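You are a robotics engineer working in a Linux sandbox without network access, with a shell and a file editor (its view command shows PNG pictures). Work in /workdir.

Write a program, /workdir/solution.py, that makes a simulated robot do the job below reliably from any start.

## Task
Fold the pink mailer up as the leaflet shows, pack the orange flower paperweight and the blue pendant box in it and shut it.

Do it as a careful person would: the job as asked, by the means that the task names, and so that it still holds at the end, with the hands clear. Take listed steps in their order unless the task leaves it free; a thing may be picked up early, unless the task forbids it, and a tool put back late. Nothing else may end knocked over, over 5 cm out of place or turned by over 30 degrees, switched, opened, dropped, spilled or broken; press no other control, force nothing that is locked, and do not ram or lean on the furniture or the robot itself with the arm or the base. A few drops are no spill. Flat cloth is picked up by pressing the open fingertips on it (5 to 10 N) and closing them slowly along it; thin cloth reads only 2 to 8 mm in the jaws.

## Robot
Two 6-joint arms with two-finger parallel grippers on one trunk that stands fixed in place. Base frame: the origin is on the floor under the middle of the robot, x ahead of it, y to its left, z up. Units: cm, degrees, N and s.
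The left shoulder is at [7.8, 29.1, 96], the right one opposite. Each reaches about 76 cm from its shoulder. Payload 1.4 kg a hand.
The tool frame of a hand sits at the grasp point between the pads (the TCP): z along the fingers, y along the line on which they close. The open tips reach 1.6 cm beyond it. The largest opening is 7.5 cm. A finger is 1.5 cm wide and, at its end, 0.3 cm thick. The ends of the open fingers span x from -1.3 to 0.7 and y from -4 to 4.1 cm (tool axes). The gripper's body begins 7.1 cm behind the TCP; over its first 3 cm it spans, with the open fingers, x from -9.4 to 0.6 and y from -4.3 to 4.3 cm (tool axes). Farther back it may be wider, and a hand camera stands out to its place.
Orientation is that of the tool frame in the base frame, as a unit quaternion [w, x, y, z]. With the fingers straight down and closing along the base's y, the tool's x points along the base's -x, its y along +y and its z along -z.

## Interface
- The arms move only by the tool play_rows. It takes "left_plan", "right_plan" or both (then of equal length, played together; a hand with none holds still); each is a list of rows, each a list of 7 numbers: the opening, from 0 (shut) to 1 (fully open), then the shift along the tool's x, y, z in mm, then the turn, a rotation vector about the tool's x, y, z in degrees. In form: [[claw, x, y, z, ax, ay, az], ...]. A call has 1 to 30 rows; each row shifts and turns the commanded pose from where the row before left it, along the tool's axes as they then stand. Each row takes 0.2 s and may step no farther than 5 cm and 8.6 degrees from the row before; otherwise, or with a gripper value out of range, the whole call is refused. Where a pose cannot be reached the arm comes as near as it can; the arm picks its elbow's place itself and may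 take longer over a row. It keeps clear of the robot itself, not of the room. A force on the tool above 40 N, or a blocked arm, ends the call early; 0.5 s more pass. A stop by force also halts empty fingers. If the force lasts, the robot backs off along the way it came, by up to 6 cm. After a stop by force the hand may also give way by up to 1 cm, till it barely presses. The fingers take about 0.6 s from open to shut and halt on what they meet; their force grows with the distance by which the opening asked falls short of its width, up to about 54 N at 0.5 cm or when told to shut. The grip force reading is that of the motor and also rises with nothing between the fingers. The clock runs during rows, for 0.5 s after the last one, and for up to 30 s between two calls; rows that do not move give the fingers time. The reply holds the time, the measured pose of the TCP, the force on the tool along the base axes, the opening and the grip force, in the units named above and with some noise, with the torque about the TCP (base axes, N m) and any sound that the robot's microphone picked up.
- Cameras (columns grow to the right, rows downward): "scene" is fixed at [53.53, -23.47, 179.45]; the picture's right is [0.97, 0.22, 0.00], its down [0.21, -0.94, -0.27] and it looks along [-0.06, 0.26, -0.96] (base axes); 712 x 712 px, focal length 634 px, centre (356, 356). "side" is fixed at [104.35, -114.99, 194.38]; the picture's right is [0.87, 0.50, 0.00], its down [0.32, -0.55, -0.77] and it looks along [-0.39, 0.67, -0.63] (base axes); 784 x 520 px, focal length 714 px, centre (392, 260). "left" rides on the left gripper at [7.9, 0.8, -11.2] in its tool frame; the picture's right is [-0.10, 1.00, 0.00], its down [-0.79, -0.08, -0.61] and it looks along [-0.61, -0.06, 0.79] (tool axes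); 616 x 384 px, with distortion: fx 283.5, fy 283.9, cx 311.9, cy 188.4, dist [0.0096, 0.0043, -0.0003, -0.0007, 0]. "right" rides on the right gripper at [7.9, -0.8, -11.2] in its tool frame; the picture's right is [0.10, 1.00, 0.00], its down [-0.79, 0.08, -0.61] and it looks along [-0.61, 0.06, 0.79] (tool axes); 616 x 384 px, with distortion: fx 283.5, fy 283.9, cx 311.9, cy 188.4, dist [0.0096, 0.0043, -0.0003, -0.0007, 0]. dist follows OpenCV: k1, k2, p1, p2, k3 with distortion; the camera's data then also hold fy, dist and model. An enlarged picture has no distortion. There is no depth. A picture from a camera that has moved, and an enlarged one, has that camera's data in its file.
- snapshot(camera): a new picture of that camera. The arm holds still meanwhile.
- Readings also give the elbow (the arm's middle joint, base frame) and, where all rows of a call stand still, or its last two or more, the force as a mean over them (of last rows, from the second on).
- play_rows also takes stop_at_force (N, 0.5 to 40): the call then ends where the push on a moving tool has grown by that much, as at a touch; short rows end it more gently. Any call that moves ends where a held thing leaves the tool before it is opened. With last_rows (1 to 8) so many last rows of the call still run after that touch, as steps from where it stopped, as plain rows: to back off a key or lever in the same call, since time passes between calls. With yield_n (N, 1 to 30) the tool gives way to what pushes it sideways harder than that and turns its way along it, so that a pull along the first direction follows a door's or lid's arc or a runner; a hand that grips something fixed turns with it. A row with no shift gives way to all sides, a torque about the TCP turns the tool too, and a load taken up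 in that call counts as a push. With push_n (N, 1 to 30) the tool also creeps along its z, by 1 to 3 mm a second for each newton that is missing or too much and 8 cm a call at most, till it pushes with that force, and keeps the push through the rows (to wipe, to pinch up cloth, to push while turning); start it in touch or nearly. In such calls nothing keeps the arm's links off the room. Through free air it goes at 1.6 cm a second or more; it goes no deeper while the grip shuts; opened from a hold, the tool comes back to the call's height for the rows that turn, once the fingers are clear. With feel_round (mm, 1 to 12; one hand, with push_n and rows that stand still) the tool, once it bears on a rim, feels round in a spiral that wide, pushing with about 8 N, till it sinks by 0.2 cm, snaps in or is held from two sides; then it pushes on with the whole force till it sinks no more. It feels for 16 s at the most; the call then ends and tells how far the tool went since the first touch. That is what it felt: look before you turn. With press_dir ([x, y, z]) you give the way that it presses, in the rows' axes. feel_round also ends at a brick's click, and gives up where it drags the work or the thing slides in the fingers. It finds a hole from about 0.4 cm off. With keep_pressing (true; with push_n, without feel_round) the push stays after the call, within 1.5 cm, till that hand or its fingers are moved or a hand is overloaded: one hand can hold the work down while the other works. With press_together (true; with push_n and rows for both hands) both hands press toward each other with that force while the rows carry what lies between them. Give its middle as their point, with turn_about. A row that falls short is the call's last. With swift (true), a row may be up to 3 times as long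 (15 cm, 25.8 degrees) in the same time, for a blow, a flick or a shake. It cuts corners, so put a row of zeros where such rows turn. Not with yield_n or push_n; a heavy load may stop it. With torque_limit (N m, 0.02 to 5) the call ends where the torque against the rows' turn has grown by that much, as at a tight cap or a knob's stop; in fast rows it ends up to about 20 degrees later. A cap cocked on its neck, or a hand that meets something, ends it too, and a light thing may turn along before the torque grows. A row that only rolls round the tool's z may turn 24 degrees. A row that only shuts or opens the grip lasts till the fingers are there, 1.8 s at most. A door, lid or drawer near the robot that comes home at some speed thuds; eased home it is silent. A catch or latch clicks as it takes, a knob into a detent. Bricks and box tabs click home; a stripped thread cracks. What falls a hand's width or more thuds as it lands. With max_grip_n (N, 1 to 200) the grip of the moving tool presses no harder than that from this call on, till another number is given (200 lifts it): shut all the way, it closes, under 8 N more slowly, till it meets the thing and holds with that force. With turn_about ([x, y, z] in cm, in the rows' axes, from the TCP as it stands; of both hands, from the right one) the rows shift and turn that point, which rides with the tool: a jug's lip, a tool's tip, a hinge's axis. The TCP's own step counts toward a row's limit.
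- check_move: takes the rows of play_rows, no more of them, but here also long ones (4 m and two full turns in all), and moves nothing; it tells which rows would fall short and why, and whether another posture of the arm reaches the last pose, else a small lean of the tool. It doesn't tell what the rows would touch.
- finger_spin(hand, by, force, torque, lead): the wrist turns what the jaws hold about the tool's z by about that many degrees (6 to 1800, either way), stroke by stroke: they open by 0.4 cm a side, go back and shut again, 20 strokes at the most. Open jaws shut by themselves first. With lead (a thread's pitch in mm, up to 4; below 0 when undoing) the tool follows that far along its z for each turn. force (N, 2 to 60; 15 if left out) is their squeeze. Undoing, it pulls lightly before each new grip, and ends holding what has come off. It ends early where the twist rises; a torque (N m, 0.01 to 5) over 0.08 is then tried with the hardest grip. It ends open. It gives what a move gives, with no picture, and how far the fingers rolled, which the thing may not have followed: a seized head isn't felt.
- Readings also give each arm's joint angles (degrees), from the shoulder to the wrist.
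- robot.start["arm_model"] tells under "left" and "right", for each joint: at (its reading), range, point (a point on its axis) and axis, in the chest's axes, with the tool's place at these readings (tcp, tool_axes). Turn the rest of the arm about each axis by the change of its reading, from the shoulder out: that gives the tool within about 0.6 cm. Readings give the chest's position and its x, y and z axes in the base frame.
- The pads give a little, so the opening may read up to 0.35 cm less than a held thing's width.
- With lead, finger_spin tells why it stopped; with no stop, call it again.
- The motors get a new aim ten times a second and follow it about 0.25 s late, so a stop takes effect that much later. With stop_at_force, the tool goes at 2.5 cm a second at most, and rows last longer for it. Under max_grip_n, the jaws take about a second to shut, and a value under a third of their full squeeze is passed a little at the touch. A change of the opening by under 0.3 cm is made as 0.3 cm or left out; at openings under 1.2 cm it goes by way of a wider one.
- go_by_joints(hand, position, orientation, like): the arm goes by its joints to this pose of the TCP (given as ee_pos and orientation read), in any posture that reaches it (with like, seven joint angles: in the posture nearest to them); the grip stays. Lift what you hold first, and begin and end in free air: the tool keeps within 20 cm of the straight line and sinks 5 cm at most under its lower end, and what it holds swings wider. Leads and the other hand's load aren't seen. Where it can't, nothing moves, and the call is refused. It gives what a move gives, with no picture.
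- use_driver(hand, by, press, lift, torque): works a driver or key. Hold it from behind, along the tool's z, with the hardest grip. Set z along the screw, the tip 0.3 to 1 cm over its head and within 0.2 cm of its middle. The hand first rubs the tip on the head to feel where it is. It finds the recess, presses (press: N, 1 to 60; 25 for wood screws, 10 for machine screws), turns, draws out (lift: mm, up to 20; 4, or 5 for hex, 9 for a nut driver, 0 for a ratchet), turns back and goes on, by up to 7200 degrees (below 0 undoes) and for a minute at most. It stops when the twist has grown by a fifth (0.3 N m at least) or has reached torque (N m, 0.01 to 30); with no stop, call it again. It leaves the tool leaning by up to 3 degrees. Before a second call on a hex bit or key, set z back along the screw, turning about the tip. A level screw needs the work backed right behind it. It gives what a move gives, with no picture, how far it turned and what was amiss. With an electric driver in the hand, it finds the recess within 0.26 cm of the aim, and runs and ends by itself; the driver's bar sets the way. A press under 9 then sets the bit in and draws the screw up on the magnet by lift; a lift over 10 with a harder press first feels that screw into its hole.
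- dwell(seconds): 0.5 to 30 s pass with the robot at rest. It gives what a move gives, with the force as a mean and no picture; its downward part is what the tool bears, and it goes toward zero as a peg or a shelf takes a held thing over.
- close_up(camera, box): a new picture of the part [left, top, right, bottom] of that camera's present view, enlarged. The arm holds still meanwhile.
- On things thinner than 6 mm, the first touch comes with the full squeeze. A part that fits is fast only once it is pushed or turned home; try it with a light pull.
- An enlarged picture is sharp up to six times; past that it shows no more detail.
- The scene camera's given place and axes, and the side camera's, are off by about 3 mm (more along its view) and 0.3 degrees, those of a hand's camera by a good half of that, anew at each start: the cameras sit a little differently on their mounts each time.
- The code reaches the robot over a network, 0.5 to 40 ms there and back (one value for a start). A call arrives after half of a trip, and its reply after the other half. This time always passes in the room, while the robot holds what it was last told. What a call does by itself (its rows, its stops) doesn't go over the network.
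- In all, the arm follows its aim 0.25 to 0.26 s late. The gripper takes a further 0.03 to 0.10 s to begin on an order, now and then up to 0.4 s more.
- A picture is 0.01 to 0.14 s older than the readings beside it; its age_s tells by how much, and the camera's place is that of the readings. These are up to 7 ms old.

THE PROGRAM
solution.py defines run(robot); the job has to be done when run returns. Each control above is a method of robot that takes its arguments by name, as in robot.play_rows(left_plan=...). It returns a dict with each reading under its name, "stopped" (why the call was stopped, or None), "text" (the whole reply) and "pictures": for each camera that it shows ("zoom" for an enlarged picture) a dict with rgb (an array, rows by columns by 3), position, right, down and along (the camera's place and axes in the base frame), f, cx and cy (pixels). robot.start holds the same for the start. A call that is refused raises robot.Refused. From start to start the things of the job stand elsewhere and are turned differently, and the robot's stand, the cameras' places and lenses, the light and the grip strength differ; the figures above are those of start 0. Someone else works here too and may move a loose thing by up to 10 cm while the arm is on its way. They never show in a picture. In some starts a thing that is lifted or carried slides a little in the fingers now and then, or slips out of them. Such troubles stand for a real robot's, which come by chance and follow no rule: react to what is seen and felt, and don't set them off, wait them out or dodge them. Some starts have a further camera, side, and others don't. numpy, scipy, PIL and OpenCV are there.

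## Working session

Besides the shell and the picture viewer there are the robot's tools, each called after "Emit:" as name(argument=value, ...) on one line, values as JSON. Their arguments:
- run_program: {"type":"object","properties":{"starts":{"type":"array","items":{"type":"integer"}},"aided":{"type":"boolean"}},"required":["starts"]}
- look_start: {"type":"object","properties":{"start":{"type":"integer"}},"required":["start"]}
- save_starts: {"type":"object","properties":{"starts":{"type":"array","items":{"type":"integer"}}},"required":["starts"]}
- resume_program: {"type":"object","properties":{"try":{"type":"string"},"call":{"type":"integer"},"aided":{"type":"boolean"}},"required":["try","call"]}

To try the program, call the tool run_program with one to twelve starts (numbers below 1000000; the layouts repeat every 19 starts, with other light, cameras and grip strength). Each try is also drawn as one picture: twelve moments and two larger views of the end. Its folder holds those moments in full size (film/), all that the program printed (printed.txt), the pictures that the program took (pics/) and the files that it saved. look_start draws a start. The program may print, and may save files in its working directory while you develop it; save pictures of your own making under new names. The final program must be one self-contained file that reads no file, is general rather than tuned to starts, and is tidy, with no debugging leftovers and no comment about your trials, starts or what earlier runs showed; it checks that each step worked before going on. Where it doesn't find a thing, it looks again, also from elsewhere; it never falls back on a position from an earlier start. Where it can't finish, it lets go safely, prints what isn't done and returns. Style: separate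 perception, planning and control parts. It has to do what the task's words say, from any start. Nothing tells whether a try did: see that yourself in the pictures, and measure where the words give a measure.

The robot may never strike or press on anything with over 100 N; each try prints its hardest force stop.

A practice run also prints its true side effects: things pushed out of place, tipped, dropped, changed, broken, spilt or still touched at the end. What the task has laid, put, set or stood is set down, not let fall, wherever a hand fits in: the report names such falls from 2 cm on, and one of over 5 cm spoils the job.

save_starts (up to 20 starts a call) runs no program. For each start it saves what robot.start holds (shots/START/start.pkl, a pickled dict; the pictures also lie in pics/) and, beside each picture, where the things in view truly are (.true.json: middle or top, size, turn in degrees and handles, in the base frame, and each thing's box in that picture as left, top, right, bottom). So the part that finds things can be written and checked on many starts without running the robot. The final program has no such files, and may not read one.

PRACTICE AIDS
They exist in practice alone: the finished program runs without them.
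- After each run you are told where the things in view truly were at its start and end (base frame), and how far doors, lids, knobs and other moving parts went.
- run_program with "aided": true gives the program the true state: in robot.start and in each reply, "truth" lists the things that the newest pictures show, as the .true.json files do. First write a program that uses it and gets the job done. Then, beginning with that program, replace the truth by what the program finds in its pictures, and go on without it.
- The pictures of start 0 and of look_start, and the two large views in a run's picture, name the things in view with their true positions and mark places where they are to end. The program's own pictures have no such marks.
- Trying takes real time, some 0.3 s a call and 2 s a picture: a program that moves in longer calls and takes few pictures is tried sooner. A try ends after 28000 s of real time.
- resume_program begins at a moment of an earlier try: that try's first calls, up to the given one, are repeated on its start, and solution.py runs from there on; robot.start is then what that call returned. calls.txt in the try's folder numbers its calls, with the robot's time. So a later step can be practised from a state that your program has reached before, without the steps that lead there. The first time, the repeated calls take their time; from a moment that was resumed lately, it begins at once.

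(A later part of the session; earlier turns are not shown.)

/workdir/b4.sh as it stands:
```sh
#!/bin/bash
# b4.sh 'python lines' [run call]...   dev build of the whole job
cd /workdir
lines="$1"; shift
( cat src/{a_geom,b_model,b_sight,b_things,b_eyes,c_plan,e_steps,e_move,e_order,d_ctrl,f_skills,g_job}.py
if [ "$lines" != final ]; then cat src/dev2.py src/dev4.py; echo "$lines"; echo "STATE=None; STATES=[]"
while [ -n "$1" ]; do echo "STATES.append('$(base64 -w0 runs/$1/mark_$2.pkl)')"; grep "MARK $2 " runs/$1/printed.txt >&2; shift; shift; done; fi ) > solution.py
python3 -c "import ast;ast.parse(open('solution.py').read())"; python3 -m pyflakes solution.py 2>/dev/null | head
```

```bash
cd /workdir && ./b4.sh 'UNTIL=0' && python3 tools/off2.py 9 2>&1 | tail -5; cat tools/dry.py; cat tools/why.py
```

```text
cpu 16.2
"""planning-only run: dry.py layouts..."""
import os; os.environ['OMP_NUM_THREADS']=os.environ['OPENBLAS_NUM_THREADS']='1'
import sys; sys.path.insert(0,'/workdir/tools')
from lib import *
import io,contextlib,traceback
L=pickle.load(open('/workdir/pics/layouts.pkl','rb'))
src=open('/workdir/tools/off2.py').read(); exec(src[src.index('from scipy'):src.index('if __name__')])
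def scene_of(s):
    o,yaw,b,leaf,(corner,axes),items=L[s]; lb=Block((0,0,0),(1,1,1)); lb.__dict__.update(leaf)
    sc=Scene(Mailer(o,yaw),dict(leaflet=lb,wall=Block((-TABLE_WIDTH-30,-10,0),(-TABLE_WIDTH,80,120),corner,axes),board=Thing('board',*b).block()),Block((-TABLE_WIDTH,0,-99),(0,60,99),corner,axes))
    its={k:Thing(k,*v) for k,v in items.items()}; sc.things.update({k:v.block() for k,v in its.items()}); return sc,Thing('board',*b),its
class Dry(Job):
    def get_ready(s): s.scene,s.board,s.items=scene_of(s.n); s.eyes.in_place=lambda m:True; s.eyes.slip=lambda m:np.zeros(3); s.hands.rest(s.scene)
    def look(s,doubtful=()):
        s.hands.rest(s.scene)
        if not s.packed:
            for i in s.items.values(): s.note_item(i)
        if any(np.abs(a.aim_joints-REST).max()>1 for a in s.hands.arms.values()): print('   NOT AT REST')
    def locate(s,name,near): return s.items[name]
    def move_mailer(s,goal):
        a=s.mailer; Job.move_mailer(s,goal); print('   moved',a.place,'->',s.mailer.place,'goal',goal)
        for k,i in s.items.items():
            if np.linalg.norm(i.foot-a.origin)<6 and not s.packed: s.note_item(Thing(k,s.mailer.at(*((i.foot-a.origin)@a.axes)),i.yaw+s.mailer.yaw-a.yaw))
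    def attempt(s,step,e=False):
        s.name=step.name; Job.attempt(s,step,e)
        if 'a back ear' in step.name: s.scene.mailer=s.mailer.folded({k:16*(np.sign((s.last.foot-s.mailer.origin)@s.mailer.way(1,0))==outward(k)) for k in BACK_EARS})
    def make_room(s,planner,fav,e=False):
        t=time.process_time()
        try: p=Job.make_room(s,planner,fav,e)
        except Stuck: pickle.dump((s.mailer.place,s.mailer.folds),open(f'/tmp/stuck_{s.n}.pkl','wb')); raise KeyError('cannot '+s.name)
        s.last=p; print(' ',getattr(getattr(p,'item',0),'name',s.name),p.hand,round(p.cost),'!!' if p.cost>FAIR else '','cpu %.0f'%(time.process_time()-t)); return p
def one(n):
    out=open(f'/tmp/dry_{n}.txt','w',buffering=1)
    with contextlib.redirect_stdout(out):
        t=time.process_time(); r=Fake(n); job=Dry(r); job.n=n; job.name=''; H=job.hands
        read=Arm.read
        def carry(scene,plan,level):
            above,take,over,put=plan.poses; hand=plan.hand; H.travel(scene,hand,above); H.arms[hand].gap=5; H.travel(plan.others,hand,over.but(gap=0),plan.cargo); H.set_down(hand,put)
            T=put.R@take.R.T@plan.item.axes; job.note_item(Thing(plan.item.name,plan.foot,np.degrees(np.arctan2(T[1,0],T[0,0])))); print('   carried to',plan.foot,'lean',angle_between(-take.R[:,2],Z).round())
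        H.carry=carry
        po=H.pull_out
        def pull_out(sc,p): po(sc,p); job.scene.mailer=job.mailer.put(p.end); print('   pulled to',p.end)
        H.pull_out=pull_out
        fs=H.fold_side
        def fold_side(sc,p): fs(sc,p); H.locked.add(p.hand)
        H.fold_side=fold_side; H.push_along=lambda hand,poses,*a:H.move(hand,poses); H.steer=H.slide_in=lambda hand,poses,*a,**k:H.move(hand,poses) and 0
        for name,stage in job.stages():
            if 'pack' in name and os.environ.get('NOPACK'): job.packed=True; [job.scene.things.pop(k) for k in SEATS]; continue
            try: stage()
            except Stuck as e: print('STUCK',name,e); break
            except KeyError as e: print('CANNOT',name,e); continue
            except Exception: traceback.print_exc(file=out); break
        print('END',n,'cpu %.0f'%(time.process_time()-t))
if __name__=='__main__':
    import multiprocessing as mp
    with mp.Pool(2) as p: p.map(one,[int(a) for a in sys.argv[1:]] or range(19),1)
"""explains plan costs: from why import *"""
from dry import *
NAMES=['upper']*4+['fore']*7+['wrist']*4+['palm']*11+['stalk']*3+['cam']+['fing%d'%i for i in range(15)]*2
_best=Course.best; LAST={}
def best(self,other=None,start=None):
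    r=_best(self,other,start); LAST[id(r[1][0])]=(self,other,r); return r
Course.best=best
_init=Course.__init__
def init(self,scene,*a,**k): _init(self,scene,*a,**k); self.scene=scene
Course.__init__=init
def explain(course,other,r,least=4):
    sc,hand=course.scene,course.hand
    for k,(s,p,b) in enumerate(zip(course.stations,r[1],r[2])):
        q,spare=inverse(hand,p.tip,p.R); sent=sc.misreadings[hand].reading(p.tip,p.R); sent=sent+give(hand,sent,s.strain); near=np.minimum(.12*FROM_TIP,1)
        R={'reach/j%d'%(1+np.minimum(q-JOINT_RANGE[:,0],JOINT_RANGE[:,1]-q).argmin()):(spare-7)/5,'sentj%d'%(1+np.minimum(sent-JOINT_RANGE[:,0],JOINT_RANGE[:,1]-sent).argmin()):(to_limits(sent)-3)/2,'trunk':trunk_clearance(b[0]),'senttrunk':trunk_clearance(b[1])+.5}
        for n,blk in sc.things.items():
            g=blk.distance(b[0])-RADII-near; g=np.where(FROM_TIP<8,9,g) if n in s.touching else g; R[n+':'+NAMES[g.argmin()]]=g.min()
        for n,d in {'table':b[0][:,2]-TABLE,**(s.mailer or sc.mailer).distances(b[0])}.items():
            d=np.where(FROM_TIP<7,9,d) if n in s.touching else d; g=np.where(FROM_TIP<(2 if s.touching else 0),9,(d-RADII)/np.maximum(near,.3)-.6); R[n+':'+NAMES[g.argmin()]]=g.min()
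        if other is not None: R['arms']=arm_clearance(b,other).min()
        like=float(s.liking(p.R[None])[0]); worst=sorted(R.items(),key=lambda x:x[1])[:2]
        if like+sum(tightness(v) for _,v in worst)>least: print(f'    {hand[0]}{k} like {like:.0f}',*[f'{n}={v:.1f}' for n,v in worst if v<1.5])
def why(p,least=4):
    print('  cost',round(p.cost),p.hand)
    for poses in (p.poses,p.hold_poses):
        if poses: c=LAST[id(poses[0])]; print('   ',c[0].hand,round(c[2][0])); explain(*c,least)
def bare(place,folds): return Scene(Mailer(place[:2],place[2],folds),{},Block((-200,-200,-99),(200,200,199)))
F0={FRONT:90,'left front ear':-30,'right front ear':-30,'left back ear':15}
F1={**F0,BACK:42,'left back ear':27,'left inner wall':20,'right inner wall':20}
EARS={f'{s} {e} ear':90 for s in SIDE for e in('front','back')}
F2={**F1,**EARS}
F3={**F2,BACK:90,**dict(zip(side_flap('right'),ROLLED))}
F4={**F3,**dict(zip(side_flap('left'),ROLLED))}
```

```bash
cd /workdir && (time NOPACK=1 timeout 560 python3 tools/dry.py 9 2 5 14) 2>&1 | tail -4; for n in 9 2 5 14; do echo == $n; grep -i -E "roll|side|STUCK|CANNOT|END|Trace|Error|!!" /tmp/dry_$n.txt; done
```

```text
real	3m9.383s
user	6m2.814s
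sys	0m3.746s
== 9
CANNOT roll in the sides 'cannot roll in the right side'
  bend the left lid wing left 11  cpu 3
  bend the right lid wing right 10  cpu 7
  bend the tuck flap right 4  cpu 0
END 9 cpu 67
== 2
CANNOT roll in the sides 'cannot roll in the right side'
  bend the left lid wing left 7  cpu 2
  bend the right lid wing right 10  cpu 4
  bend the tuck flap right 2  cpu 0
END 2 cpu 67
== 5
CANNOT roll in the sides 'cannot roll in the right side'
  bend the left lid wing left 4  cpu 2
  bend the right lid wing right 17  cpu 6
  bend the tuck flap right 13  cpu 0
END 5 cpu 113
== 14
CANNOT roll in the sides 'cannot roll in the right side'
  bend the left lid wing left 3  cpu 2
  bend the right lid wing right 15  cpu 9
  bend the tuck flap right 11  cpu 0
END 14 cpu 120
```

```bash
cd /workdir && cat src/c_plan.py
```

```text
# ============================================================================ planning

REST = np.array([-9, -12, 102, 78, 72, -66.0])  # an arm that is out of the way, with its camera on the work
NO_LOAD = np.zeros(6)
FLEX = 0.06  # cm by which a hand sinks, unread, for each newton with which its fingertips press down
EASY, FAIR, RISKY = 35, 60, 120  # costs of plans; from 46 on, some margin is used up


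class Stuck(Exception):
    """A step can't be planned or didn't work."""


class Moved(Stuck):
    """A thing isn't where it was seen."""


def hand_attitudes():
    leans = [np.eye(3)]
    for tilt in range(8, 73, 8):
        count = 4 * max(2, round(tilt / 8 + 0.6))
        leans += [turn(np.array([cos(a), sin(a), 0]), tilt) for a in np.arange(count) * 360 / count]
    return np.array([lean @ turn(Z, roll) @ FINGERS_DOWN for lean in leans for roll in range(0, 360, 30)])


ATTITUDES = hand_attitudes()


def tip_reach(R, way, gap=0.0):
    """How far the fingertips' ends stand out from their middle along a way."""
    along = np.abs(way @ R)
    return 0.55 * along[..., 0] + (0.22 + gap / 2) * along[..., 1]


class Scene:
    """What the arms have to keep clear of."""

    def __init__(self, mailer, things, table=None):
        self.mailer, self.things, self.table = mailer, things, table
        self.misreadings = {hand: Misreading(hand) for hand in SIDE}
        self.misses = []  # the poses in which the jaws have missed an item

    def having(self, mailer):
        scene = copy.copy(self)
        scene.mailer = mailer
        return scene

    def without(self, name):
        scene = copy.copy(self)
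        scene.things = {other: block for other, block in self.things.items() if other != name}
        return scene

    def distance(self, points):
        """How far points are from the table, the mailer and the things."""
        things = [block.distance(points) for block in self.things.values()]
        return np.min([points[..., 2] - TABLE, *self.mailer.distances(points).values(), *things], 0)

    def room_for(self, places):
        """How far the mailer, at places (x, y, yaw), would be from the things, and its base from the table's edge."""
        mailer, places = self.mailer, np.asarray(places, float)
        if 30 < mailer.folds["back wall"] < 48:  # the sloping lid gives way upward
            mailer = mailer.folded({"back wall": 48})
        origins, axes = np.insert(places[..., None, :2], 2, TABLE, -1), transpose(turn(Z, places[..., 2]))
        rim = origins + (rim_points(mailer, slice(None, None, 7))[0] - mailer.origin) @ mailer.axes @ axes
        base = origins + PANELS["base"][3] @ axes
        outside = [block for block in self.things.values() if np.linalg.norm(block.centre - mailer.origin) > WALL_U]
        return np.min([-self.table.distance(base).max(-1)] + [BEAM.distance(rim).min(-1)] + [block.room_beside(rim).min(-1) for block in outside], 0)

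    def clearance(self, balls, mailer=None, touching=(), other=None):
        """Spare room of arm postures, in cm beyond what is needed."""
        room, near_tip = trunk_clearance(balls)[..., None], np.minimum(0.12 * FROM_TIP, 1)
        for name, block in self.things.items():
            gaps = block.distance(balls) - RADII - near_tip
            room = np.minimum(room, np.where(FROM_TIP < 8, 9, gaps) if name in touching else gaps)
        gaps = balls[..., 2] - TABLE
        for name, distance in (mailer or self.mailer).distances(balls).items():
            gaps = np.minimum(gaps, np.where(FROM_TIP < 7, 9, distance) if name in touching else distance)
        gaps = (gaps - RADII) / np.maximum(near_tip, 0.3) - 0.6
        room = np.minimum(room, np.where(FROM_TIP < (2 if touching else 0), 9, gaps)).min(-1)
        return room if other is None else np.minimum(room, arm_clearance(balls, other))


def trunk_clearance(balls):
    shoulders = np.where(np.arange(len(RADII)) < len(UPPER_BALLS) + len(FORE_BALLS), np.inf, LEFT_SHOULDER.distance(np.abs(balls)))
    return (np.min([BEAM.distance(balls), MAST.distance(balls), shoulders], 0) - RADII)[..., 2:].min(-1) - 2


def arm_clearance(balls, other):
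    """Spare room between postures of one arm and one or more of the other."""
    other = other.reshape(-1, 3)
    other = np.c_[other, np.resize(RADII, len(other))]
    other = np.float32(other[np.unique(np.round(other / 0.6), axis=0, return_index=True)[1]])
    near, far = np.float32(balls - other[0, :3]).reshape(-1, 3), other[:, :3] - other[0, :3]
    near, far = np.c_[near, (near**2).sum(1), np.ones_like(near[:, 0])], np.c_[-2 * far, np.ones_like(far[:, 0]), (far**2).sum(1)]
    gaps = [(np.sqrt(np.abs(near[first:first + 256] @ far.T)) - other[:, 3]).min(1) for first in range(0, len(near), 256)]
    return (np.concatenate(gaps).reshape(balls.shape[:-1]) - RADII).min(-1) - 1.3


def tightness(room):
    return np.where(room < 0, 40 - 20 * room, 0) + 1.5 * np.maximum(2 - room, 0) ** 2


class Station:
    """A place that the fingertips have to pass, with what is asked of the hand there.

    place and liking are functions of the hand's attitudes; liking is a cost, about 1 for a fair one.
    load is the push that is planned there, strain the hardest that it may come to.
    """

    def __init__(self, place, liking, gap=0.0, mailer=None, touching=(), load=NO_LOAD, steady=1.0, turned=np.eye(3), attitudes=None):
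        self.place = place if callable(place) else lambda R: np.broadcast_to(place, R.shape[:-1])
        self.liking, self.gap, self.mailer, self.touching, self.steady = liking, gap, mailer, touching, steady
        self.load, self.turned, self.attitudes = np.r_[load, 0, 0, 0][:6], turned, attitudes
        self.strain = self.load

    def straining(self, more):
        station = copy.copy(self)
        station.strain = self.strain + np.r_[more, 0, 0, 0][:6]
        return station


class Course:
    """The attitudes in which one hand can pass a row of stations.

    A soft arm pushes by being sent beyond where it is, so that posture needs room as well as the true one.
    """

    def __init__(self, scene, hand, stations, attitudes=None, keep=360):
        self.hand, self.stations, self.options = hand, stations, []
        usual = scene.mailer.axes @ ATTITUDES if attitudes is None else attitudes
        for station in stations:
            attitudes = usual if station.attitudes is None else station.attitudes
            R = station.turned @ attitudes
            tips = station.place(R)
            q, spare = inverse(hand, tips, R)
            cost = station.liking(R) + tightness((spare - 7) / 5)
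            best = np.argsort(cost)[:keep]
            best = best[cost[best] <= max(35, cost.min())]
            sent = scene.misreadings[hand].reading(tips[best], R[best])
            sent += give(hand, sent, station.strain)
            balls = arm_balls(hand, np.stack([q[best], sent], 1), station.gap)
            flexed = balls[:, 0] + FLEX * min(station.strain[2], 0) * (FROM_TIP > 8)[:, None] * Z
            room = np.minimum(scene.clearance(flexed, station.mailer, station.touching), trunk_clearance(balls[:, 1]) + 0.5)
            cost = cost[best] + tightness(np.minimum(room, (to_limits(sent) - 3) / 2))
            self.options.append((cost, q[best], tips[best], attitudes[best], balls if station.strain.any() else balls[:, :1]))

    def best(self, other=None, start=None):
        """(cost, poses, spheres) of the best way through, past the other arm's spheres; its worst station counts most."""
        total, trail, before, costs = None, [], None, []
        for station, (cost, q, _, R, balls) in zip(self.stations, self.options):
            if other is not None:
                cost = cost + tightness(arm_clearance(balls, other).min(-1))
            costs.append(cost)
            if total is None:
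                total = cost if start is None else cost + np.abs(q - start).max(1) / 120
            else:
                swing = np.degrees(np.arccos(np.clip((np.einsum("aij,bij->ab", R, before[1]) - 1) / 2, -1, 1)))
                jump = np.abs(q[:, None] - before[0]).max(-1)
                step = total + station.steady * (swing / 25 + (swing / 22) ** 2) + 50 * (jump > 70)
                trail.append(step.argmin(1))
                total = cost + step.min(1)
            before = q, R
        picks = [total.argmin()]
        for back in trail[::-1]:
            picks.insert(0, back[picks[0]])
        chosen = [[part[k] for part in option] for option, k in zip(self.options, picks)]
        poses = [Pose(c[2], s.turned @ c[3], s.gap, s.load) for c, s in zip(chosen, self.stations)]
        return max(cost[k] for cost, k in zip(costs, picks)) + 0.2 * total.min(), poses, np.array([c[4][[0, -1]] for c in chosen])


class Pose:
    """An aim for one hand: fingertips, attitude, opening and the push (N, N cm) to exert."""

    def __init__(self, tip, R, gap, load=NO_LOAD):
        self.tip, self.R, self.gap, self.load = np.array(tip, float), R, gap, np.r_[load, 0, 0, 0][:6]

    def but(self, shift=0.0, gap=None, load=None):
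        return Pose(self.tip + shift, self.R, self.gap if gap is None else gap, self.load if load is None else load)

    def turned(self, pivot, T):
        return Pose(pivot + T @ (self.tip - pivot), T @ self.R, self.gap, self.load)

    def distance(self, other):
        return np.linalg.norm(other.tip - self.tip) + np.linalg.norm(rot_log(self.R.T @ other.R)) / 15 + abs(other.gap - self.gap) / 2

    def toward(self, other, share):
        R = self.R @ rot_exp(share * rot_log(self.R.T @ other.R))
        return Pose(self.tip + share * (other.tip - self.tip), R, other.gap, self.load + share * (other.load - self.load))


def finely(poses, step):
    path = poses[:1]
    for a, b in zip(poses, poses[1:]):
        count = int(max(np.linalg.norm(b.tip - a.tip), np.linalg.norm(rot_log(a.R.T @ b.R)) / 25) / step) + 1
        path += [a.toward(b, (k + 1) / count) for k in range(count)]
    return path


def plan_transit(scene, hand, start, goal, gap, other, cargo=None):
    """Joint angles that lead an arm, with any points that it carries, from one posture to another through free air."""

    def room(q):
        spare = scene.clearance(arm_balls(hand, q, gap), other=other)
        if cargo is None:
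            return spare
        tips, R = forward(hand, q)
        return np.minimum(spare, scene.distance(tips[:, None] + cargo @ transpose(R)).min(-1) - 0.6)

    nodes = [start, goal, REST]
    for end in (start, goal):
        tip, R = forward(hand, end)
        home = unit((forward(hand, REST)[0] - tip) * [1, 1, 0])
        for shift in (4 * Z, 10 * Z, 18 * Z, -6 * R[:, 2], 6 * home + 3 * Z, 10 * home + 12 * Z, 5 * X + 6 * Z):
            nodes.append(inverse(hand, tip + shift, R)[0])
    chance = np.random.default_rng(0)
    mix = chance.dirichlet([1, 1, 0.7], 90) @ np.array(nodes[:3])
    nodes = np.r_[nodes, mix + chance.normal(0, [12, 14, 14, 18, 18, 25], mix.shape)]
    spare = room(nodes)
    usable = (spare > 1) & (nodes > JOINT_RANGE[:, 0] + 6).all(1) & (nodes < JOINT_RANGE[:, 1] - 6).all(1) & (nodes[:, 2] > 30)
    usable[:2] = True
    nodes, spare = nodes[usable], spare[usable]
    length = (np.abs(nodes[:, None] - nodes) * [1.5, 1.5, 1.5, 1, 1, 0.8]).max(-1) + 8
    checked = set()
    for _ in range(250):
        route = shortest_route(length)
        if route is None:
            break
        for a, b in zip(route, route[1:]):
            if (a, b) not in checked:
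                checked.add((a, b))
                share = np.linspace(0, 1, int(length[a, b] / 3) + 2)
                ramp = share * length[a, b] / 15
                need = np.minimum(np.minimum(spare[a] - 0.2 + ramp, spare[b] - 0.2 + ramp[::-1]), 1)
                if (room(nodes[a] + share[:, None] * (nodes[b] - nodes[a])) < need).any():
                    length[a, b] = length[b, a] = np.inf
                    break
        else:
            return nodes[route[1:]]
    raise Stuck(f"no free way for the {hand} arm")


def shortest_route(length):
    """The shortest way from node 0 to node 1 of a graph, or None."""
    total, back = length[0].copy(), np.zeros(len(length), int)
    for _ in range(5):
        step = total[:, None] + length
        better = step.min(0) < total
        back, total = np.where(better, step.argmin(0), back), np.minimum(total, step.min(0))
    route = [1]
    while route[0]:
        route.insert(0, back[route[0]])
    return route if np.isfinite(total[1]) else None
```

```bash
cd /workdir && sed -n 1,330p src/e_steps.py
```

```text
# ============================================================================ planning: ways to touch and hold

FRONT, BACK, LID, TUCK = "front wall", "back wall", "lid", "tuck flap"
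RIGID = 1000  # how steady a hand has to be that has hold of card
BOTH_FINGERS, FLARE = np.r_[FINGER_BALLS, FINGER_BALLS * [1, -1, 1, 1]], 30


def angle_between(a, b):
    return np.degrees(np.arccos(np.clip((a * b).sum(-1), -1, 1)))


def beyond(x, limit, width):
    return (np.maximum(x - limit, 0) / width) ** 2


def rise(R, way):
    """The angle by which a hand, from its tips to its wrist, runs along a way."""
    return 90 - angle_between(-R[..., 2], way)


def wedge(R, way):
    """The same for whichever of the fingers' two edges runs along it less: the straight one, or the one that flares."""
    return np.minimum(rise(R, way), 90 - angle_between(-R[..., 2] * cos(FLARE) - R[..., 0] * sin(FLARE), way) + 4)


def whichever(R):
    return np.zeros(len(R))


def upright(width):
    return lambda R: (angle_between(-R[..., 2], Z) / width) ** 2


def with_jaws(closing, pointing):
    """Both attitudes in which the jaws close along one way and point along another."""
    return np.array([np.c_[np.cross(y, pointing), y, pointing] for y in (closing, -closing)])


def swung(attitudes, axis, angles):
    return (turn(axis, np.array(angles))[:, None] @ attitudes).reshape(-1, 3, 3)


PRESS_GAP, PINCH_GAP = 5.0, 3.4
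LEVEL_JAWS = swung(swung(FINGERS_DOWN, Y, range(-56, 57, 8)), Z, range(0, 360, 15))


def on_face(point, normal, gap=0.0):
    return lambda R: point + normal * (gap + tip_reach(R, normal))[..., None]


def outward(panel):
    """+1 for a panel of the right side, -1 for one of the left."""
    return 1 if panel.startswith("right") else -1


def side_flap(side):
    return side + " outer wall", side + " wall top", side + " inner wall"


def pushing(mailer, panel, u, v, also=()):
    """The station at which shut fingertips push on a panel's outer face."""
    origin, axes = mailer.frames()[panel]
    point, normal, sides = mailer.on(panel, u, v), -axes[:, 2], PANEL_SIDES[panel]

    def stand_off(R):
        local = (point + BOTH_FINGERS[:, :3] @ transpose(R) - origin) @ axes
        beside = np.maximum((local[..., :2] @ sides[:, :2].T + sides[:, 2]).max(-1), 0)
        bulge = BOTH_FINGERS[:, 3] ** 2 - beside**2
        return np.maximum(tip_reach(R, normal), np.where(bulge > 0, np.sqrt(np.abs(bulge)) + local[..., 2], -9).max(-1))

    def liking(R):
        return ((stand_off(R) - tip_reach(R, normal)) / 0.9) ** 2 + beyond(-rise(R, normal), -8, 25) + upright(55)(R)

    place = lambda R: point + normal * (CARD / 2 + stand_off(R))[..., None]
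    return Station(place, liking, mailer=mailer, touching=(panel, *also))


def round_the_edge(first, panel):
    """Stations that lead from beyond a panel's free edge to behind it."""
    axes = first.mailer.frames()[panel][1]
    behind, past = -1.1 * axes[:, 2], 2.5 * axes @ PANELS[panel][2]
    station = lambda shift, back, touching: Station(
        lambda R: first.place(R) + shift - back * R[..., 2], first.liking, mailer=first.mailer, touching=touching, steady=20, attitudes=first.attitudes)
    return [station(behind + past, 3, ()), station(behind + past, 0, ()), station(behind, 0, (panel,))]


def under_the_edge(mailer, panel, spots, liking, attitudes=None):
    """Stations that slide shut fingertips under a raised edge, clear of the table, on which they would jam."""
    return [Station(on_face(mailer.at(u, v), Z, height), liking, touching=(panel,), steady=20, attitudes=attitudes)
            for (u, v), height in zip(spots, (2.5, 0.5, 0.5))]


class Hold:
    """A way for the helping hand to keep the mailer in place: it presses with a force, or pinches."""

    def __init__(self, stations, attitudes=None, press=3.0, pinch=0.0, thickness=CARD):
        self.stations, self.attitudes, self.press, self.pinch, self.thickness = stations, attitudes, press, pinch, thickness


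def pressing_base(mailer, spots, states, front=-HALF_DEPTH):
    """The holds that press on the base, behind a line, with both tips of the open jaws, so that it can't turn either."""
    holds = []
    for u, v in spots:
        fits = lambda R, v=v: beyond(np.abs(R[..., 1] @ mailer.way(0, PRESS_GAP / 2)), v - front, 0.15)
        above = Station(on_face(mailer.at(u, v, 2.5), Z, CARD), lambda R, fits=fits: upright(38)(R) + fits(R), PRESS_GAP, touching=("base",))
        down = [Station(on_face(mailer.at(u, v), Z, CARD), upright(38 * len(states)), PRESS_GAP, state, ("base",), steady=30) for state in states]
        holds.append(Hold([above, *down], mailer.axes @ LEVEL_JAWS, press=19))
    return holds


def pinching(mailer, panel, spots, states, press=3.0):
    normal, pointing = mailer.facing(panel), -mailer.frames()[panel][1] @ PANELS[panel][2]
    attitudes = swung(with_jaws(normal, pointing), normal, range(-60, 61, 10))
    holds, touching = [], (panel,)
    for spot in spots:
        point = mailer.on(panel, *spot)
        stations = [Station(point - 4.5 * pointing, upright(30), PINCH_GAP, mailer),
                    Station(point, whichever, PINCH_GAP, mailer, touching, steady=30)]
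        stations += [Station(point, whichever, CARD, state, touching, steady=30) for state in states]
        holds.append(Hold(stations, attitudes, press, pinch=25))
    return holds


def holding_blank(mailer, s, states):
    """The holds that keep the blank down from its right (+1) or left side, once the front wall stands."""
    return pressing_base(mailer, [(s * u, 0) for u in (1, 4)], states) + pinching(mailer, FRONT, [(s * u, -8.2) for u in (3, 5.5, -3)], states, 9)


def pinching_side(mailer, side, states):
    """The holds that pinch a finished side wall from above."""
    across, touching, holds = mailer.way(1, 0), (*side_flap(side), side + " front ear", side + " back ear"), []
    attitudes = swung(with_jaws(across, -Z), across, range(-30, 61, 5))
    for v in (-1.5, 1):
        point = mailer.at(outward(side) * 8.45, v, 3.2)
        stations = [Station(point + 4.5 * Z, upright(40), PINCH_GAP + 0.5, mailer),
                    Station(point, whichever, PINCH_GAP + 0.5, mailer, touching, steady=30)]
        stations += [Station(point, whichever, 1, state, touching, steady=30) for state in states]
        holds.append(Hold(stations, attitudes, press=8, pinch=15, thickness=1))
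    return holds


class Plan:
    """The poses of the working hand for one step, and of the helping hand if there is one."""

    def __init__(self, cost, hand, poses, hold=None, hold_poses=None):
        self.cost, self.hand, self.poses, self.hold, self.hold_poses = cost, hand, poses, hold, hold_poses


RESTING = {hand: arm_balls(hand, REST, 0) for hand in SIDE}


def plan_alone(scene, hand, stations, attitudes=None):
    cost, poses, _ = Course(scene, hand, stations, attitudes).best(RESTING[OTHER[hand]], REST)
    return Plan(cost, hand, poses)


def plan_with_help(scene, hand, stations, holds, attitudes=None):
    work = Course(scene, hand, stations, attitudes)
    cost, poses, free = work.best()
    plans = [Plan(cost + 300, hand, poses)]
    push = max((station.strain[:3] * [1, 1, 0] for station in stations), key=np.linalg.norm)
    for rank, hold in enumerate(holds):
        if cost + rank + 3 < min(cheapest(plans).cost, RISKY):
            *first, last = hold.stations
            pressing = [last.straining(force - hold.press * Z * (not last.load.any())) for force in (0 * push, -push)]
            helper = Course(scene, OTHER[hand], first + pressing, hold.attitudes)
            balls = helper.best(free[::max(1, len(free) // 4)], REST)[2]
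            work_cost, poses, balls = work.best(balls[-2:], REST)
            hold_cost, hold_poses, _ = helper.best(balls, REST)
            plans.append(Plan(work_cost + hold_cost + rank, hand, poses, hold, hold_poses[:-1]))
    return cheapest(plans)


def cheapest(plans):
    return min(plans, key=lambda plan: plan.cost)


# ============================================================================ planning: the steps

SPRING_BACK = 0.6  # the share of a fold that stays
STRADDLE_GAP, STRADDLE_PRESS = 7.4, 25
PROPPED = 85  # the back wall's angle at which its ear fits under a side wall's top, and its wing is clear of it
SNUG = 89  # the one at which the ear lies quite level
CREASED, ROLLED = (52, 55, 36), (90, 80, 100)  # the folds of a side flap
TABLE_FRICTION = 0.3
FREE_EDGES = {FRONT: [(3, -10.37), (-3, -10.37)], "inner wall": [(19.88, -2.4), (19.88, 2.4)], "back ear": [(13.22, 7.3)]}


def plan_lift_edge(scene, panel, roll):
    """One fingertip stands behind a flat panel's crease, the other at its edge; the hand then rolls over the first."""
    mailer = scene.mailer
    out = mailer.axes @ PANELS[panel][2]
    along = np.cross(out, Z)
    attitudes = swung(with_jaws(out, -Z), out, range(-30, 31, 6))
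    plans = []
    for u, v in FREE_EDGES[panel.replace("left ", "").replace("right ", "")]:
        foot = mailer.at(u * PANELS[panel][2][0] or u, v, CARD) - out * (STRADDLE_GAP - 0.8)

        def place(height, foot=foot):
            return lambda R: foot + R[..., 1] * np.sign(R[..., 1] @ out)[..., None] * STRADDLE_GAP / 2 + Z * (height + 0.55 * np.abs(R[..., 2, :1]))

        stations = [Station(place(height), lambda R: (R[..., 2, 0] / 0.3) ** 2, STRADDLE_GAP, touching=tuple(PANELS), steady=60, turned=turn(along, angle))
                    for height, angle in ((2.5, -2.5), (0, -2.5), (0, roll / 2), (0, roll), (3, roll))]
        down = -STRADDLE_PRESS * Z
        stations[1:4] = [station.straining(np.r_[down, share * np.cross(-out * STRADDLE_GAP / 2, down)]) for station, share in zip(stations[1:4], (0.5, 0.9, 0.8))]
        for hand in SIDE:
            plans.append(plan_alone(scene, hand, stations, attitudes))
            plans[-1].foot, plans[-1].along, plans[-1].roll = foot, along, roll
    return cheapest(plans)


def fold_angles(start, top, step):
    return np.linspace(start, top, int(np.ceil((top - start) / step)) + 1)


def as_sweep(plan, mailer, panel, angles, force, limits):
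    """Marks a plan as one whose last poses push a panel through these angles: with that force at first, and up to the limits."""
    plan.panel, plan.angles, plan.force = panel, angles, force
    plan.pushes = [limit * mailer.folded({panel: angle}).facing(panel) for angle, limit in zip(angles, limits)]
    return plan


def plan_front_wall(scene, top):
    mailer = scene.mailer
    out, start = mailer.way(0, -1), mailer.folds[FRONT]
    angles = np.r_[fold_angles(start + 10, 125, 23), fold_angles(125, top, 12)[1:]]
    low = lambda R: beyond(-wedge(R, out), -38, 5) + upright(60)(R) + (R[..., 0] @ out / 0.6) ** 2
    plans = []
    for hand, s in SIDE.items():
        u, stations = -2.7 * s, []
        for angle in angles:
            state = mailer.folded({FRONT: angle})
            normal = -state.facing(FRONT)
            way, least = (out, 14) if angle < 100 else (normal, 12)
            liking = low if angle < 35 else lambda R, way=way, least=least: beyond(-wedge(R, way), -least, 8) + upright(50)(R)
            seen = state.folded({FRONT: angle + 25}) if angle < 100 else state
            spot = state.on(FRONT, u, -np.interp(angle, [30, 60, 115, 145], [9.3, 8.8, 8.8, 9.2]))
            station = Station(on_face(spot, normal, CARD / 2), liking, mailer=seen, touching=(FRONT,))
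            stations.append(station.straining(-normal * np.interp(angle, [130, 150], [7.5, 14])))
        entry = under_the_edge(mailer, FRONT, [(u, -12.5), (u, -11.8), (u, -9.4)], low)
        if start > 40:
            entry = round_the_edge(pushing(mailer, FRONT, u, -9.3), FRONT)
        holds = pressing_base(mailer, [(s * a, 2.8) for a in (-0.5, 1.5, 3.5)], [mailer, mailer.folded({FRONT: top})], front=0.9)
        plans.append(plan_with_help(scene, hand, entry + stations, holds))
    return as_sweep(cheapest(plans), mailer, FRONT, angles, 3, np.interp(angles, [90, 125], [6, 16]))


def about_back_crease(mailer, angle):
    return turn(mailer.way(1, 0), angle - mailer.folds[BACK])


def ear_stroke(mailer, ear, top):
    """Stations at which the open jaws slide onto an ear that is a little raised, and turn the back wall up by it."""
    s, slant = outward(ear), 48
    held, wall = mailer.folded({ear: slant}), mailer.frames()[BACK][1]
    gap = np.clip((4.73 * sin(min(mailer.folds[ear], slant)) + 0.8) / cos(slant), 2.6, 4.5)
    depth = (0.2 + gap / 2 * cos(slant)) / sin(slant)
    grip = lambda state: state.on(ear, s * (EAR_U + depth), 7.4)
    normal, touching, out = held.facing(ear), (ear, BACK), wall @ [s, 0, 0]
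    attitudes = swung(with_jaws(normal, -held.frames()[ear][1] @ [s, 0, 0]), normal, range(-50, 51, 5))
    stations = [Station(grip(held) + shift, whichever, gap, state, touching, steady=steady, attitudes=attitudes)
                for shift, state, steady in ((4.3 * out + 2.5 * wall[:, 2], mailer, 0), (3.9 * out, mailer, 50), (0, held, 50))]
    for angle in fold_angles(mailer.folds[BACK], top, 16)[1:]:
        state = held.folded({BACK: angle})
        stations.append(Station(grip(state), upright(120), CARD, state, touching, -3 * Z, 50, about_back_crease(mailer, angle), attitudes))
    return stations


def plan_back_wall(scene, ear, top=88):
    """The wrist needs two strokes for it; the base is held all the while, since it would tip up between them."""
    states = [scene.mailer] + [scene.mailer.folded({BACK: 21, ear: 26})] * int(scene.mailer.folds[BACK] < 14)
    strokes = [ear_stroke(state, ear, angle) for state, angle in zip(states, (52, top)[-len(states):])]
    stations = sum(strokes, [])
    holds = holding_blank(scene.mailer, -outward(ear), [station.mailer for station in stations[::3] + stations[-1:]])
    plan = plan_with_help(scene, ear.split()[0], stations, holds)
    plan.strokes = list(zip(states, (plan.poses[:len(strokes[0])], plan.poses[len(strokes[0]):])))
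    plan.cost += 3 * (88 - top)
    return cheapest([plan, plan_back_wall(scene, ear, top - 8)]) if plan.cost > FAIR and plan.hold and top == 88 else plan


def plan_ear(scene, ear, top):
    mailer, s, is_front = scene.mailer, outward(ear), "front" in ear
    if is_front:  # the ear would jam on the base if its wall tipped inward
        mailer = mailer.folded({FRONT: 86})
        holds = pinching(mailer, FRONT, [(-s * u, -8.2) for u in (3, 5.5)], [mailer])
    else:
        holds = holding_blank(mailer, -s, [mailer])
    angles = np.r_[mailer.folds[ear], fold_angles(mailer.folds[ear] + 10, top, 27)]
    wall = mailer.folds[PANELS[ear][0]]
    first = np.clip((1.1 + 1.9 * cos(wall)) / max(sin(wall), 0.1), 2.4, 4)  # keeps the fingertips off the table
    heights = np.interp(angles, [0, 60, 150], [first, 2.4, 1.6])
    stations = [pushing(mailer.folded({ear: angle}), ear, s * min(13 - 0.4 * height, 12), (-1 if is_front else 1) * (HALF_DEPTH + height))
                for angle, height in zip(angles, heights)]
    strained = [station.straining(3.5 * station.mailer.facing(ear)) for station in stations[1:]]
    plan = plan_with_help(scene, ear.split()[0], round_the_edge(stations[0], ear) + strained, holds)
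    return as_sweep(plan, mailer, ear, angles[1:], 1, np.full(len(angles) - 1, 9))


def propping(mailer, ear, states):
    """The hold that pinches a folded back ear and turns the back wall upright by it."""
    mailer, s, start = mailer.folded({ear: 90}), outward(ear), mailer.folds[BACK]
    grip = lambda angle: mailer.folded({BACK: angle}).on(ear, s * 11.1, 7.6)
    touching, across = (ear, ear.replace("back", "front")), mailer.way(1, 0)
    stations = [Station(lambda R: grip(start) - 4.5 * R[..., 2], whichever, 3, mailer, touching), Station(grip(start), whichever, 3, mailer, touching, steady=50)]
    steps = [(angle, force, mailer.folded({BACK: angle})) for angle, force in zip(np.linspace(start, PROPPED, 4)[1:], (6, 11, 13))]
    for angle, force, state in steps + [(SNUG, 13, states[-1])] + [(PROPPED, 13, state) for state in states]:
        stations.append(Station(grip(angle), whichever, CARD, state, touching, -force * Z, RIGID, about_back_crease(mailer, angle)))
    return Hold(stations, swung(with_jaws(across, -Z), across, range(-20, 31, 4)), press=2, pinch=28)


def crease_top_stations(mailer, side):
    """Shut fingers raise a side flap from under its edge, and end lying across the top of its outer wall."""
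    s, (outer, top, inner), v = outward(side), side_flap(side), -1
    out = mailer.way(s, 0)
    touching = (outer, top, inner, side + " front ear", side + " back ear")
    leaning = lambda lean: swung(swung(with_jaws(out, -Z), np.cross(Z, out), [lean]), Z, range(-36, 37, 6))
    liking = lambda R: (R[..., 0] @ out / 0.4) ** 2
    station = lambda place, lean, state: Station(place, liking, 0, state, touching, steady=3, attitudes=leaning(lean))
    stations = [station(mailer.at(s * u, v, height), 42, mailer) for u, height in ((21.3, 2.7), (21, 0.7), (18.6, 0.7))]
    for folds, reach, lean in (((12, 8, 36), 2.8, 45), ((32, 8, 38), 2.7, 55), ((55, 8, 36), 2.6, 65), ((78, 7, 33), 2.6, 75), ((90, 10, 45), 2.4, 80), ((90, 12, 58), 2.2, 83)):
        state = mailer.folded(dict(zip((outer, top, inner), folds)))
        stations.append(station(on_face(state.on(inner, s * (INNER_U + reach), v), -state.facing(inner), CARD / 2), lean, state))
    stations.append(station(mailer.at(s * 7.1, v, 6.6), 83, mailer.folded({outer: 90, top: 17, inner: 75})).straining(-28 * Z - 9 * out))
    stations.append(station(mailer.at(s * 6.8, v, 5.9), 80, mailer.folded({outer: 90, top: 90, inner: 40})).straining(-26 * Z - 3 * out))
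    return stations


def roll_stations(mailer, side):
```

```bash
cd /workdir && cat src/f_skills.py | sed -n 1,270p
```

```text
# ============================================================================ control: skills

EMPTY = 0.1  # what shut jaws read with nothing between them
BACK_OFF = -4.5 * Z  # in the hand's axes


class Hands(Body):
    """Carries out plans."""

    def __init__(self, robot):
        super().__init__(robot)
        self.eyes = Eyes(robot, self.arms)
        self.helper, self.held, self.pinching, self.way_back = None, None, False, BACK_OFF
        self.failures = 0  # of the step in hand
        self.locked = set()  # the sides whose tabs have clicked home

    def approach(self, scene, hand, pose):
        """Brings a hand near the mailer, and makes sure that this hasn't been moved meanwhile."""
        self.travel(scene, hand, pose)
        if self.failures < 3 and not self.helper and not self.eyes.in_place(scene.mailer):
            raise Moved("the mailer isn't where it was")

    def rest(self, scene):
        """Takes both arms out of the way, the upper one first."""
        for hand in sorted(SIDE, key=lambda hand: -self.arms[hand].tip[2]) * 3:
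            arm = self.arms[hand]
            try:
                if not arm.at_rest:
                    self.travel(scene, hand, Pose(*forward(hand, REST), FULL_GAP))
                if arm.adrift:
                    self.send_afresh(hand)
            except (Stuck, self.robot.Refused):
                with suppress(Stuck):
                    self.move(hand, [arm.aim.but(3 * Z - 3 * arm.aim.R[:, 2], load=NO_LOAD)], step=1.5)

    def release(self, scene):
        """Frees both hands from whatever they hold or press on, the helping one last."""
        for hand in sorted(SIDE, key=lambda hand: hand == self.helper):
            arm = self.arms[hand]
            if scene.distance(arm.tip) < 5:
                with suppress(Stuck):
                    self.let_go(hand, min(arm.gap + 3, FULL_GAP))
                    self.move(hand, [arm.aim.but(3 * Z)], step=1.5)
        self.helper = None

    def enter(self, hand, poses, step=1.0):
        """Leads a hand exactly through poses at which it should meet nothing yet."""
        arm = self.arms[hand]
        self.trim(hand, 0.3, 1)
        self.move(hand, [*poses, poses[-1]], step)
        if np.linalg.norm(arm.tip - arm.aim.tip) > 1.8:
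            raise Stuck(f"the {hand} hand met something on its way in")
        self.trim(hand, 0.3, 1)

    def pinch(self, hand, force, thickness=CARD):
        """Shuts the jaws on card, and makes sure that they have it."""
        self.set_jaws(hand, 0, force)
        if not EMPTY < self.arms[hand].gap < thickness + 0.5:
            raise Stuck(f"the {hand} hand missed the card")

    def take_hold(self, scene, plan):
        hand, hold, poses = OTHER[plan.hand], plan.hold, plan.hold_poses
        self.approach(scene, hand, poses[0])
        self.helper, self.way_back = hand, (poses[0].tip - poses[1].tip) @ poses[1].R
        self.enter(hand, poses[1:2], 1.2)
        gap = 0 if hold.pinch else poses[1].gap
        if hold.pinch:
            self.pinch(hand, hold.pinch, hold.thickness)
        turning = [pose.but(gap=0) for pose in poses[2:5] if pose.load.any()]
        self.move(hand, [poses[1].but(gap=gap, load=-hold.press * Z), *turning], step=0.6, swing=3)
        self.held, self.pinching = self.arms[hand].aim, bool(hold.pinch)

    def let_go(self, hand, gap=PINCH_GAP, way=BACK_OFF):
        """Unloads a hand, opens it if it is shut on something, and draws it back."""
        arm = self.arms[hand]
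        pose = arm.aim.but(load=NO_LOAD)
        if hand == self.helper:
            self.helper, way = None, self.way_back
        if EMPTY < arm.gap < gap or arm.gap > max(pose.gap, EMPTY) + 0.1:
            self.move(hand, [pose] + [pose.but(gap=gap)] * 3, max_grip_n=200)
            pose = pose.but(gap=gap)
        self.move(hand, [pose, pose.but(pose.R @ way)], step=1.5)

    def work(self, hand, poses, step=1.0, swing=4.0, share=1.0, **options):
        """Moves the working hand, on past stops for card that leaves the jaws, while a helping hand takes up its sideways push."""
        arm = self.arms[hand]
        for _ in range(4):
            plans = {name: [] for name in (hand, self.helper) if name}
            for pose in poses:
                rows = arm.rows_along([pose], step, swing)
                plans[hand] += rows
                if self.helper:
                    plans[self.helper] += self.rows_to_resist(pose.tip, -share * pose.load[:3] * [1, 1, 0], len(rows))
            if self.play(plans, **options):
                return
            poses = poses[np.argmin([pose.distance(arm.aim.but(gap=arm.gap)) for pose in poses]):]

    def rows_to_resist(self, point, push, count):
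        """Rows in which the helping hand builds up a push that acts at a point."""
        helper, held = self.arms[self.helper], self.held
        twist = np.cross(point - held.tip, push) * self.pinching
        loads = np.linspace(helper.aim.load, np.r_[push[:2], held.load[2], twist], count + 1)[1:]
        return [row for load in loads for row in helper.rows_to(held.but(load=load))]

    def steer(self, hand, poses, most, tolerance=0.3, tries=2, step=1.0):
        """Leads the fingertips through poses, pushing harder, up to a limit, where they lag behind."""
        arm, extra = self.arms[hand], np.zeros(3)
        for pose in poses:
            for _ in range(tries + 2 * (pose is poses[-1])):
                load = pose.load[:3] + extra
                load *= min(1, most / max(np.linalg.norm(load), 1e-6))
                self.work(hand, [pose.but(load=load)], step)
                lag = pose.tip - arm.tip
                extra = load - pose.load[:3] + 0.7 * np.linalg.solve(arm.compliance() + 0.08 * np.eye(3), lag)
                if np.linalg.norm(lag) < tolerance:
                    break

    def slide_in(self, hand, poses, most):
        """Slides the fingertips through poses, easing them off the table where they jam on it; gives the lag that is left."""
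        arm, load = self.arms[hand], np.zeros(3)
        self.move(hand, poses, step=0.9)
        for _ in range(5):
            lag = poses[-1].tip - arm.tip
            if np.linalg.norm(lag) < 0.45:
                break
            load += lag * [1.1, 1.1, 2.8]
            load *= min(1, most / np.linalg.norm(load))
            self.work(hand, [poses[-1].but(load=load)])
        return np.linalg.norm(poses[-1].tip - arm.tip)

    def push_along(self, hand, poses, pushes, force, lead=5):
        """Pushes the fingertips along a path, aiming just ahead of them, and harder, up to the given pushes, where they stall."""
        arm, path = self.arms[hand], finely([pose.but(load=push) for pose, push in zip(poses, pushes)], 0.25)
        tips, last = np.array([pose.tip for pose in path]), len(path) - 1
        at, push, aside, stalls = 0, force, np.zeros(3), 0
        while at < last - 1 and stalls < 6:
            aim = min(at + lead, last)
            way = unit(path[at].load[:3])
            self.work(hand, [path[aim].but(load=push * way + aside)], step=1.3, swing=6)
            now = at + np.linalg.norm(tips[at:aim + 8] - arm.tip, axis=1).argmin()
            off, tangent = tips[now] - arm.tip, unit(tips[min(now + 2, last)] - tips[max(now - 2, 0)])
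            aside = 0.7 * aside + 0.5 * np.linalg.solve(arm.compliance() + 0.08 * np.eye(3), off - tangent * (off @ tangent))
            aside /= max(np.linalg.norm(aside) / 2.5, 1)
            push = np.clip(push + 2.2 * (0.8 - min((now - at) / (aim - at), 1.3)), 0, np.linalg.norm(path[now].load))
            stalls = 0 if now > at + 1 else stalls + 1
            at = now
        return at >= last - 3

    def lift_edge(self, scene, plan):
        hand, low = plan.hand, plan.poses[1]
        down = -STRADDLE_PRESS * Z

        def rolled(angle, share=1.0):
            T = turn(plan.along, angle)
            tip = plan.foot + T @ (low.tip - plan.foot)
            return Pose(tip, T @ low.R, 0, np.r_[down, share * np.cross(plan.foot - tip, down)])

        self.approach(scene, hand, plan.poses[0])
        self.move(hand, [low.but(0.4 * Z), low.but(0.4 * Z)], step=1)
        self.trim(hand)
        self.move(hand, [low.but(load=-4 * Z), low.but(load=down)], step=1)
        self.set_jaws(hand, 0, (16, 19, 14)[self.failures % 3])
        self.move(hand, [rolled(0, share) for share in (0.3, 0.6, 0.8, 1)] + [rolled(angle) for angle in np.arange(2.5, plan.roll + 2.6, 2.5)])
        self.wait(3)
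        last, gap = self.arms[hand].aim, min(self.arms[hand].gap + 0.7, FULL_GAP)
        easing = [last.but(gap=gap + share * (FULL_GAP - gap), load=(1 - share) * last.load) for share in (0, 0, 0.15, 0.3, 0.45, 0.6, 0.8, 1)]
        self.move(hand, [*easing, plan.poses[-1].but(gap=FULL_GAP)], step=1.5, max_grip_n=200)

    def sweep(self, scene, plan):
        """Folds a panel well past its place and holds it there, so that it springs back to its place."""
        hand, entry = plan.hand, len(plan.poses) - len(plan.angles)
        self.take_hold(scene, plan)
        self.travel(scene, hand, plan.poses[0])
        self.trim(hand, 0.3, 1)
        if self.slide_in(hand, plan.poses[1:entry], 2 * plan.force + 2) > 1.6:
            raise Stuck(f"the fingertips didn't get behind the {plan.panel}")
        self.push_along(hand, plan.poses[entry - 1:], plan.pushes[:1] + plan.pushes, plan.force)
        self.wait(10)
        clear = np.abs(plan.angles - (SPRING_BACK * plan.angles[-1] - 22)).argmin()
        back = plan.poses[entry + clear:-1][::-1]
        self.work(hand, [*back, back[-1].but(-0.5 * unit(plan.pushes[clear]) - 5 * back[-1].R[:, 2])], step=1.5)
        self.let_go(self.helper)

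    def turn_pinched(self, hand, poses, grip, swing):
        """Pinches card at the first pose, turns it through the others, holds it there, and lets go of it on the way back."""
        self.pinch(hand, grip)
        turning = [pose.but(gap=0) for pose in poses[1:]]
        self.work(hand, turning, step=0.6, swing=swing)
        self.wait(10)
        self.work(hand, turning[-2:-4:-1], step=0.6, swing=swing)
        self.let_go(hand, poses[0].gap)

    def turn_by_ear(self, scene, plan):
        self.take_hold(scene, plan)
        for mailer, poses in plan.strokes:
            self.travel(scene.having(mailer), plan.hand, poses[0])
            self.enter(plan.hand, poses[1:3], 0.9)
            self.turn_pinched(plan.hand, poses[2:], 45, 3)
        self.let_go(self.helper)

    def turn_flap(self, scene, plan):
        self.take_hold(scene, plan)
        self.travel(scene, plan.hand, plan.poses[0])
        self.enter(plan.hand, plan.poses[1:2], 1.2)
        self.turn_pinched(plan.hand, plan.poses[1:], 35, 4)
        self.let_go(self.helper)

    def squeeze_flap(self, scene, plan):
        hand, poses = plan.hand, plan.poses
        if plan.hold:
            self.take_hold(scene, plan)
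        self.approach(scene, hand, poses[0])
        self.trim(hand)
        self.work(hand, poses[1:plan.shut], step=0.5, max_grip_n=20)
        self.steer(hand, poses[plan.shut - 1:plan.shut], 9, tolerance=0.45)
        self.work(hand, [poses[plan.shut]] * 3 + poses[plan.shut:plan.held + 1], step=0.6, swing=3, max_grip_n=25)
        self.wait(10)
        self.work(hand, [pose for pose in poses[plan.held + 1:] for _ in range(2)], max_grip_n=200)
        if plan.hold:
            self.let_go(self.helper)

    def shut_lid(self, scene, plan):
        hand, (above, near, *closing, away) = plan.hand, plan.poses
        self.approach(scene, hand, above)
        self.trim(hand)
        self.move(hand, [near], step=0.6, max_grip_n=25)
        self.steer(hand, closing, 9, step=0.4)
        self.work(hand, [closing[-1].but(load=-force * Z) for force in (10, 10, 18, 18)])
        self.wait(10)
        self.work(hand, [closing[-1].but(load=NO_LOAD)] + [away.but(-3.7 * Z)] * 3 + [away], max_grip_n=200)

    def crease_top(self, scene, plan, slip):
        hand, poses = plan.hand, [pose.but(slip) for pose in plan.creasing]
        inward = -scene.mailer.way(outward(hand), 0)
        self.travel(scene, hand, poses[0])
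        self.trim(hand, 0.3, 1)
        self.move(hand, poses[1:3], step=1)
        self.steer(hand, poses[3:4], 5)
        outer, top, inner = side_flap(hand)
        slip = self.eyes.slip(scene.mailer.folded({outer: 10, top: 9, inner: 33}))
        poses = [pose.but(slip) for pose in poses]
        self.steer(hand, poses[4:-1], 5)
        presses = [poses[-2].but(load=side * inward - down * Z) for down, side in ((6, 3), (12, 6), (18, 9), (24, 10), (28, 8))]
        self.work(hand, [pose for press in presses for pose in (press, press)] + [poses[-1].but(load=3 * inward - 26 * Z)], share=0.7)
        self.wait(10)
        last = poses[-1]
        self.work(hand, [last, last.but(2 * Z), last.but(3 * Z - 4 * last.R[:, 2])])

    def roll_in(self, scene, plan, slip):
        """Rolls a creased side flap in and rocks the jaws on it; tells whether its tab clicked home."""
        hand, arm = plan.hand, self.arms[plan.hand]
        self.travel(scene, hand, plan.rolling[0].but(slip))
        self.trim(hand)
        self.steer(hand, [pose.but(slip) for pose in plan.rolling[1:]], 6, step=0.6)
        self.heard = ""
        level, tilted = (pose.but(slip) for pose in plan.rocking)
        for grip in (12, 15, 19, 15):
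            if plan.propped and grip == 15:  # the back ear has to make way for the wall's top
                self.held = self.held.turned(scene.mailer.at(0, HALF_DEPTH), turn(scene.mailer.way(1, 0), SNUG - PROPPED))
            self.work(hand, [tilted.but(gap=arm.gap + 0.6)] * 2, swing=3, max_grip_n=200)
            self.work(hand, [tilted] * 3, max_grip_n=grip)
            for _ in range(2):  # one stroke lifts the tab over the base, the other sinks it into its slot
                self.work(hand, [level.but((arm.tip - level.tip) * Z + 0.2 * Z, load=level.load + np.r_[3 * Z, 0, 0, 0])] * 2, swing=2)
                self.work(hand, [tilted.but(load=tilted.load - np.r_[1.5 * Z, 0, 0, 0])] * 2, swing=2)
                if "click" in self.heard:
                    break
            if "click" in self.heard:
                break
```

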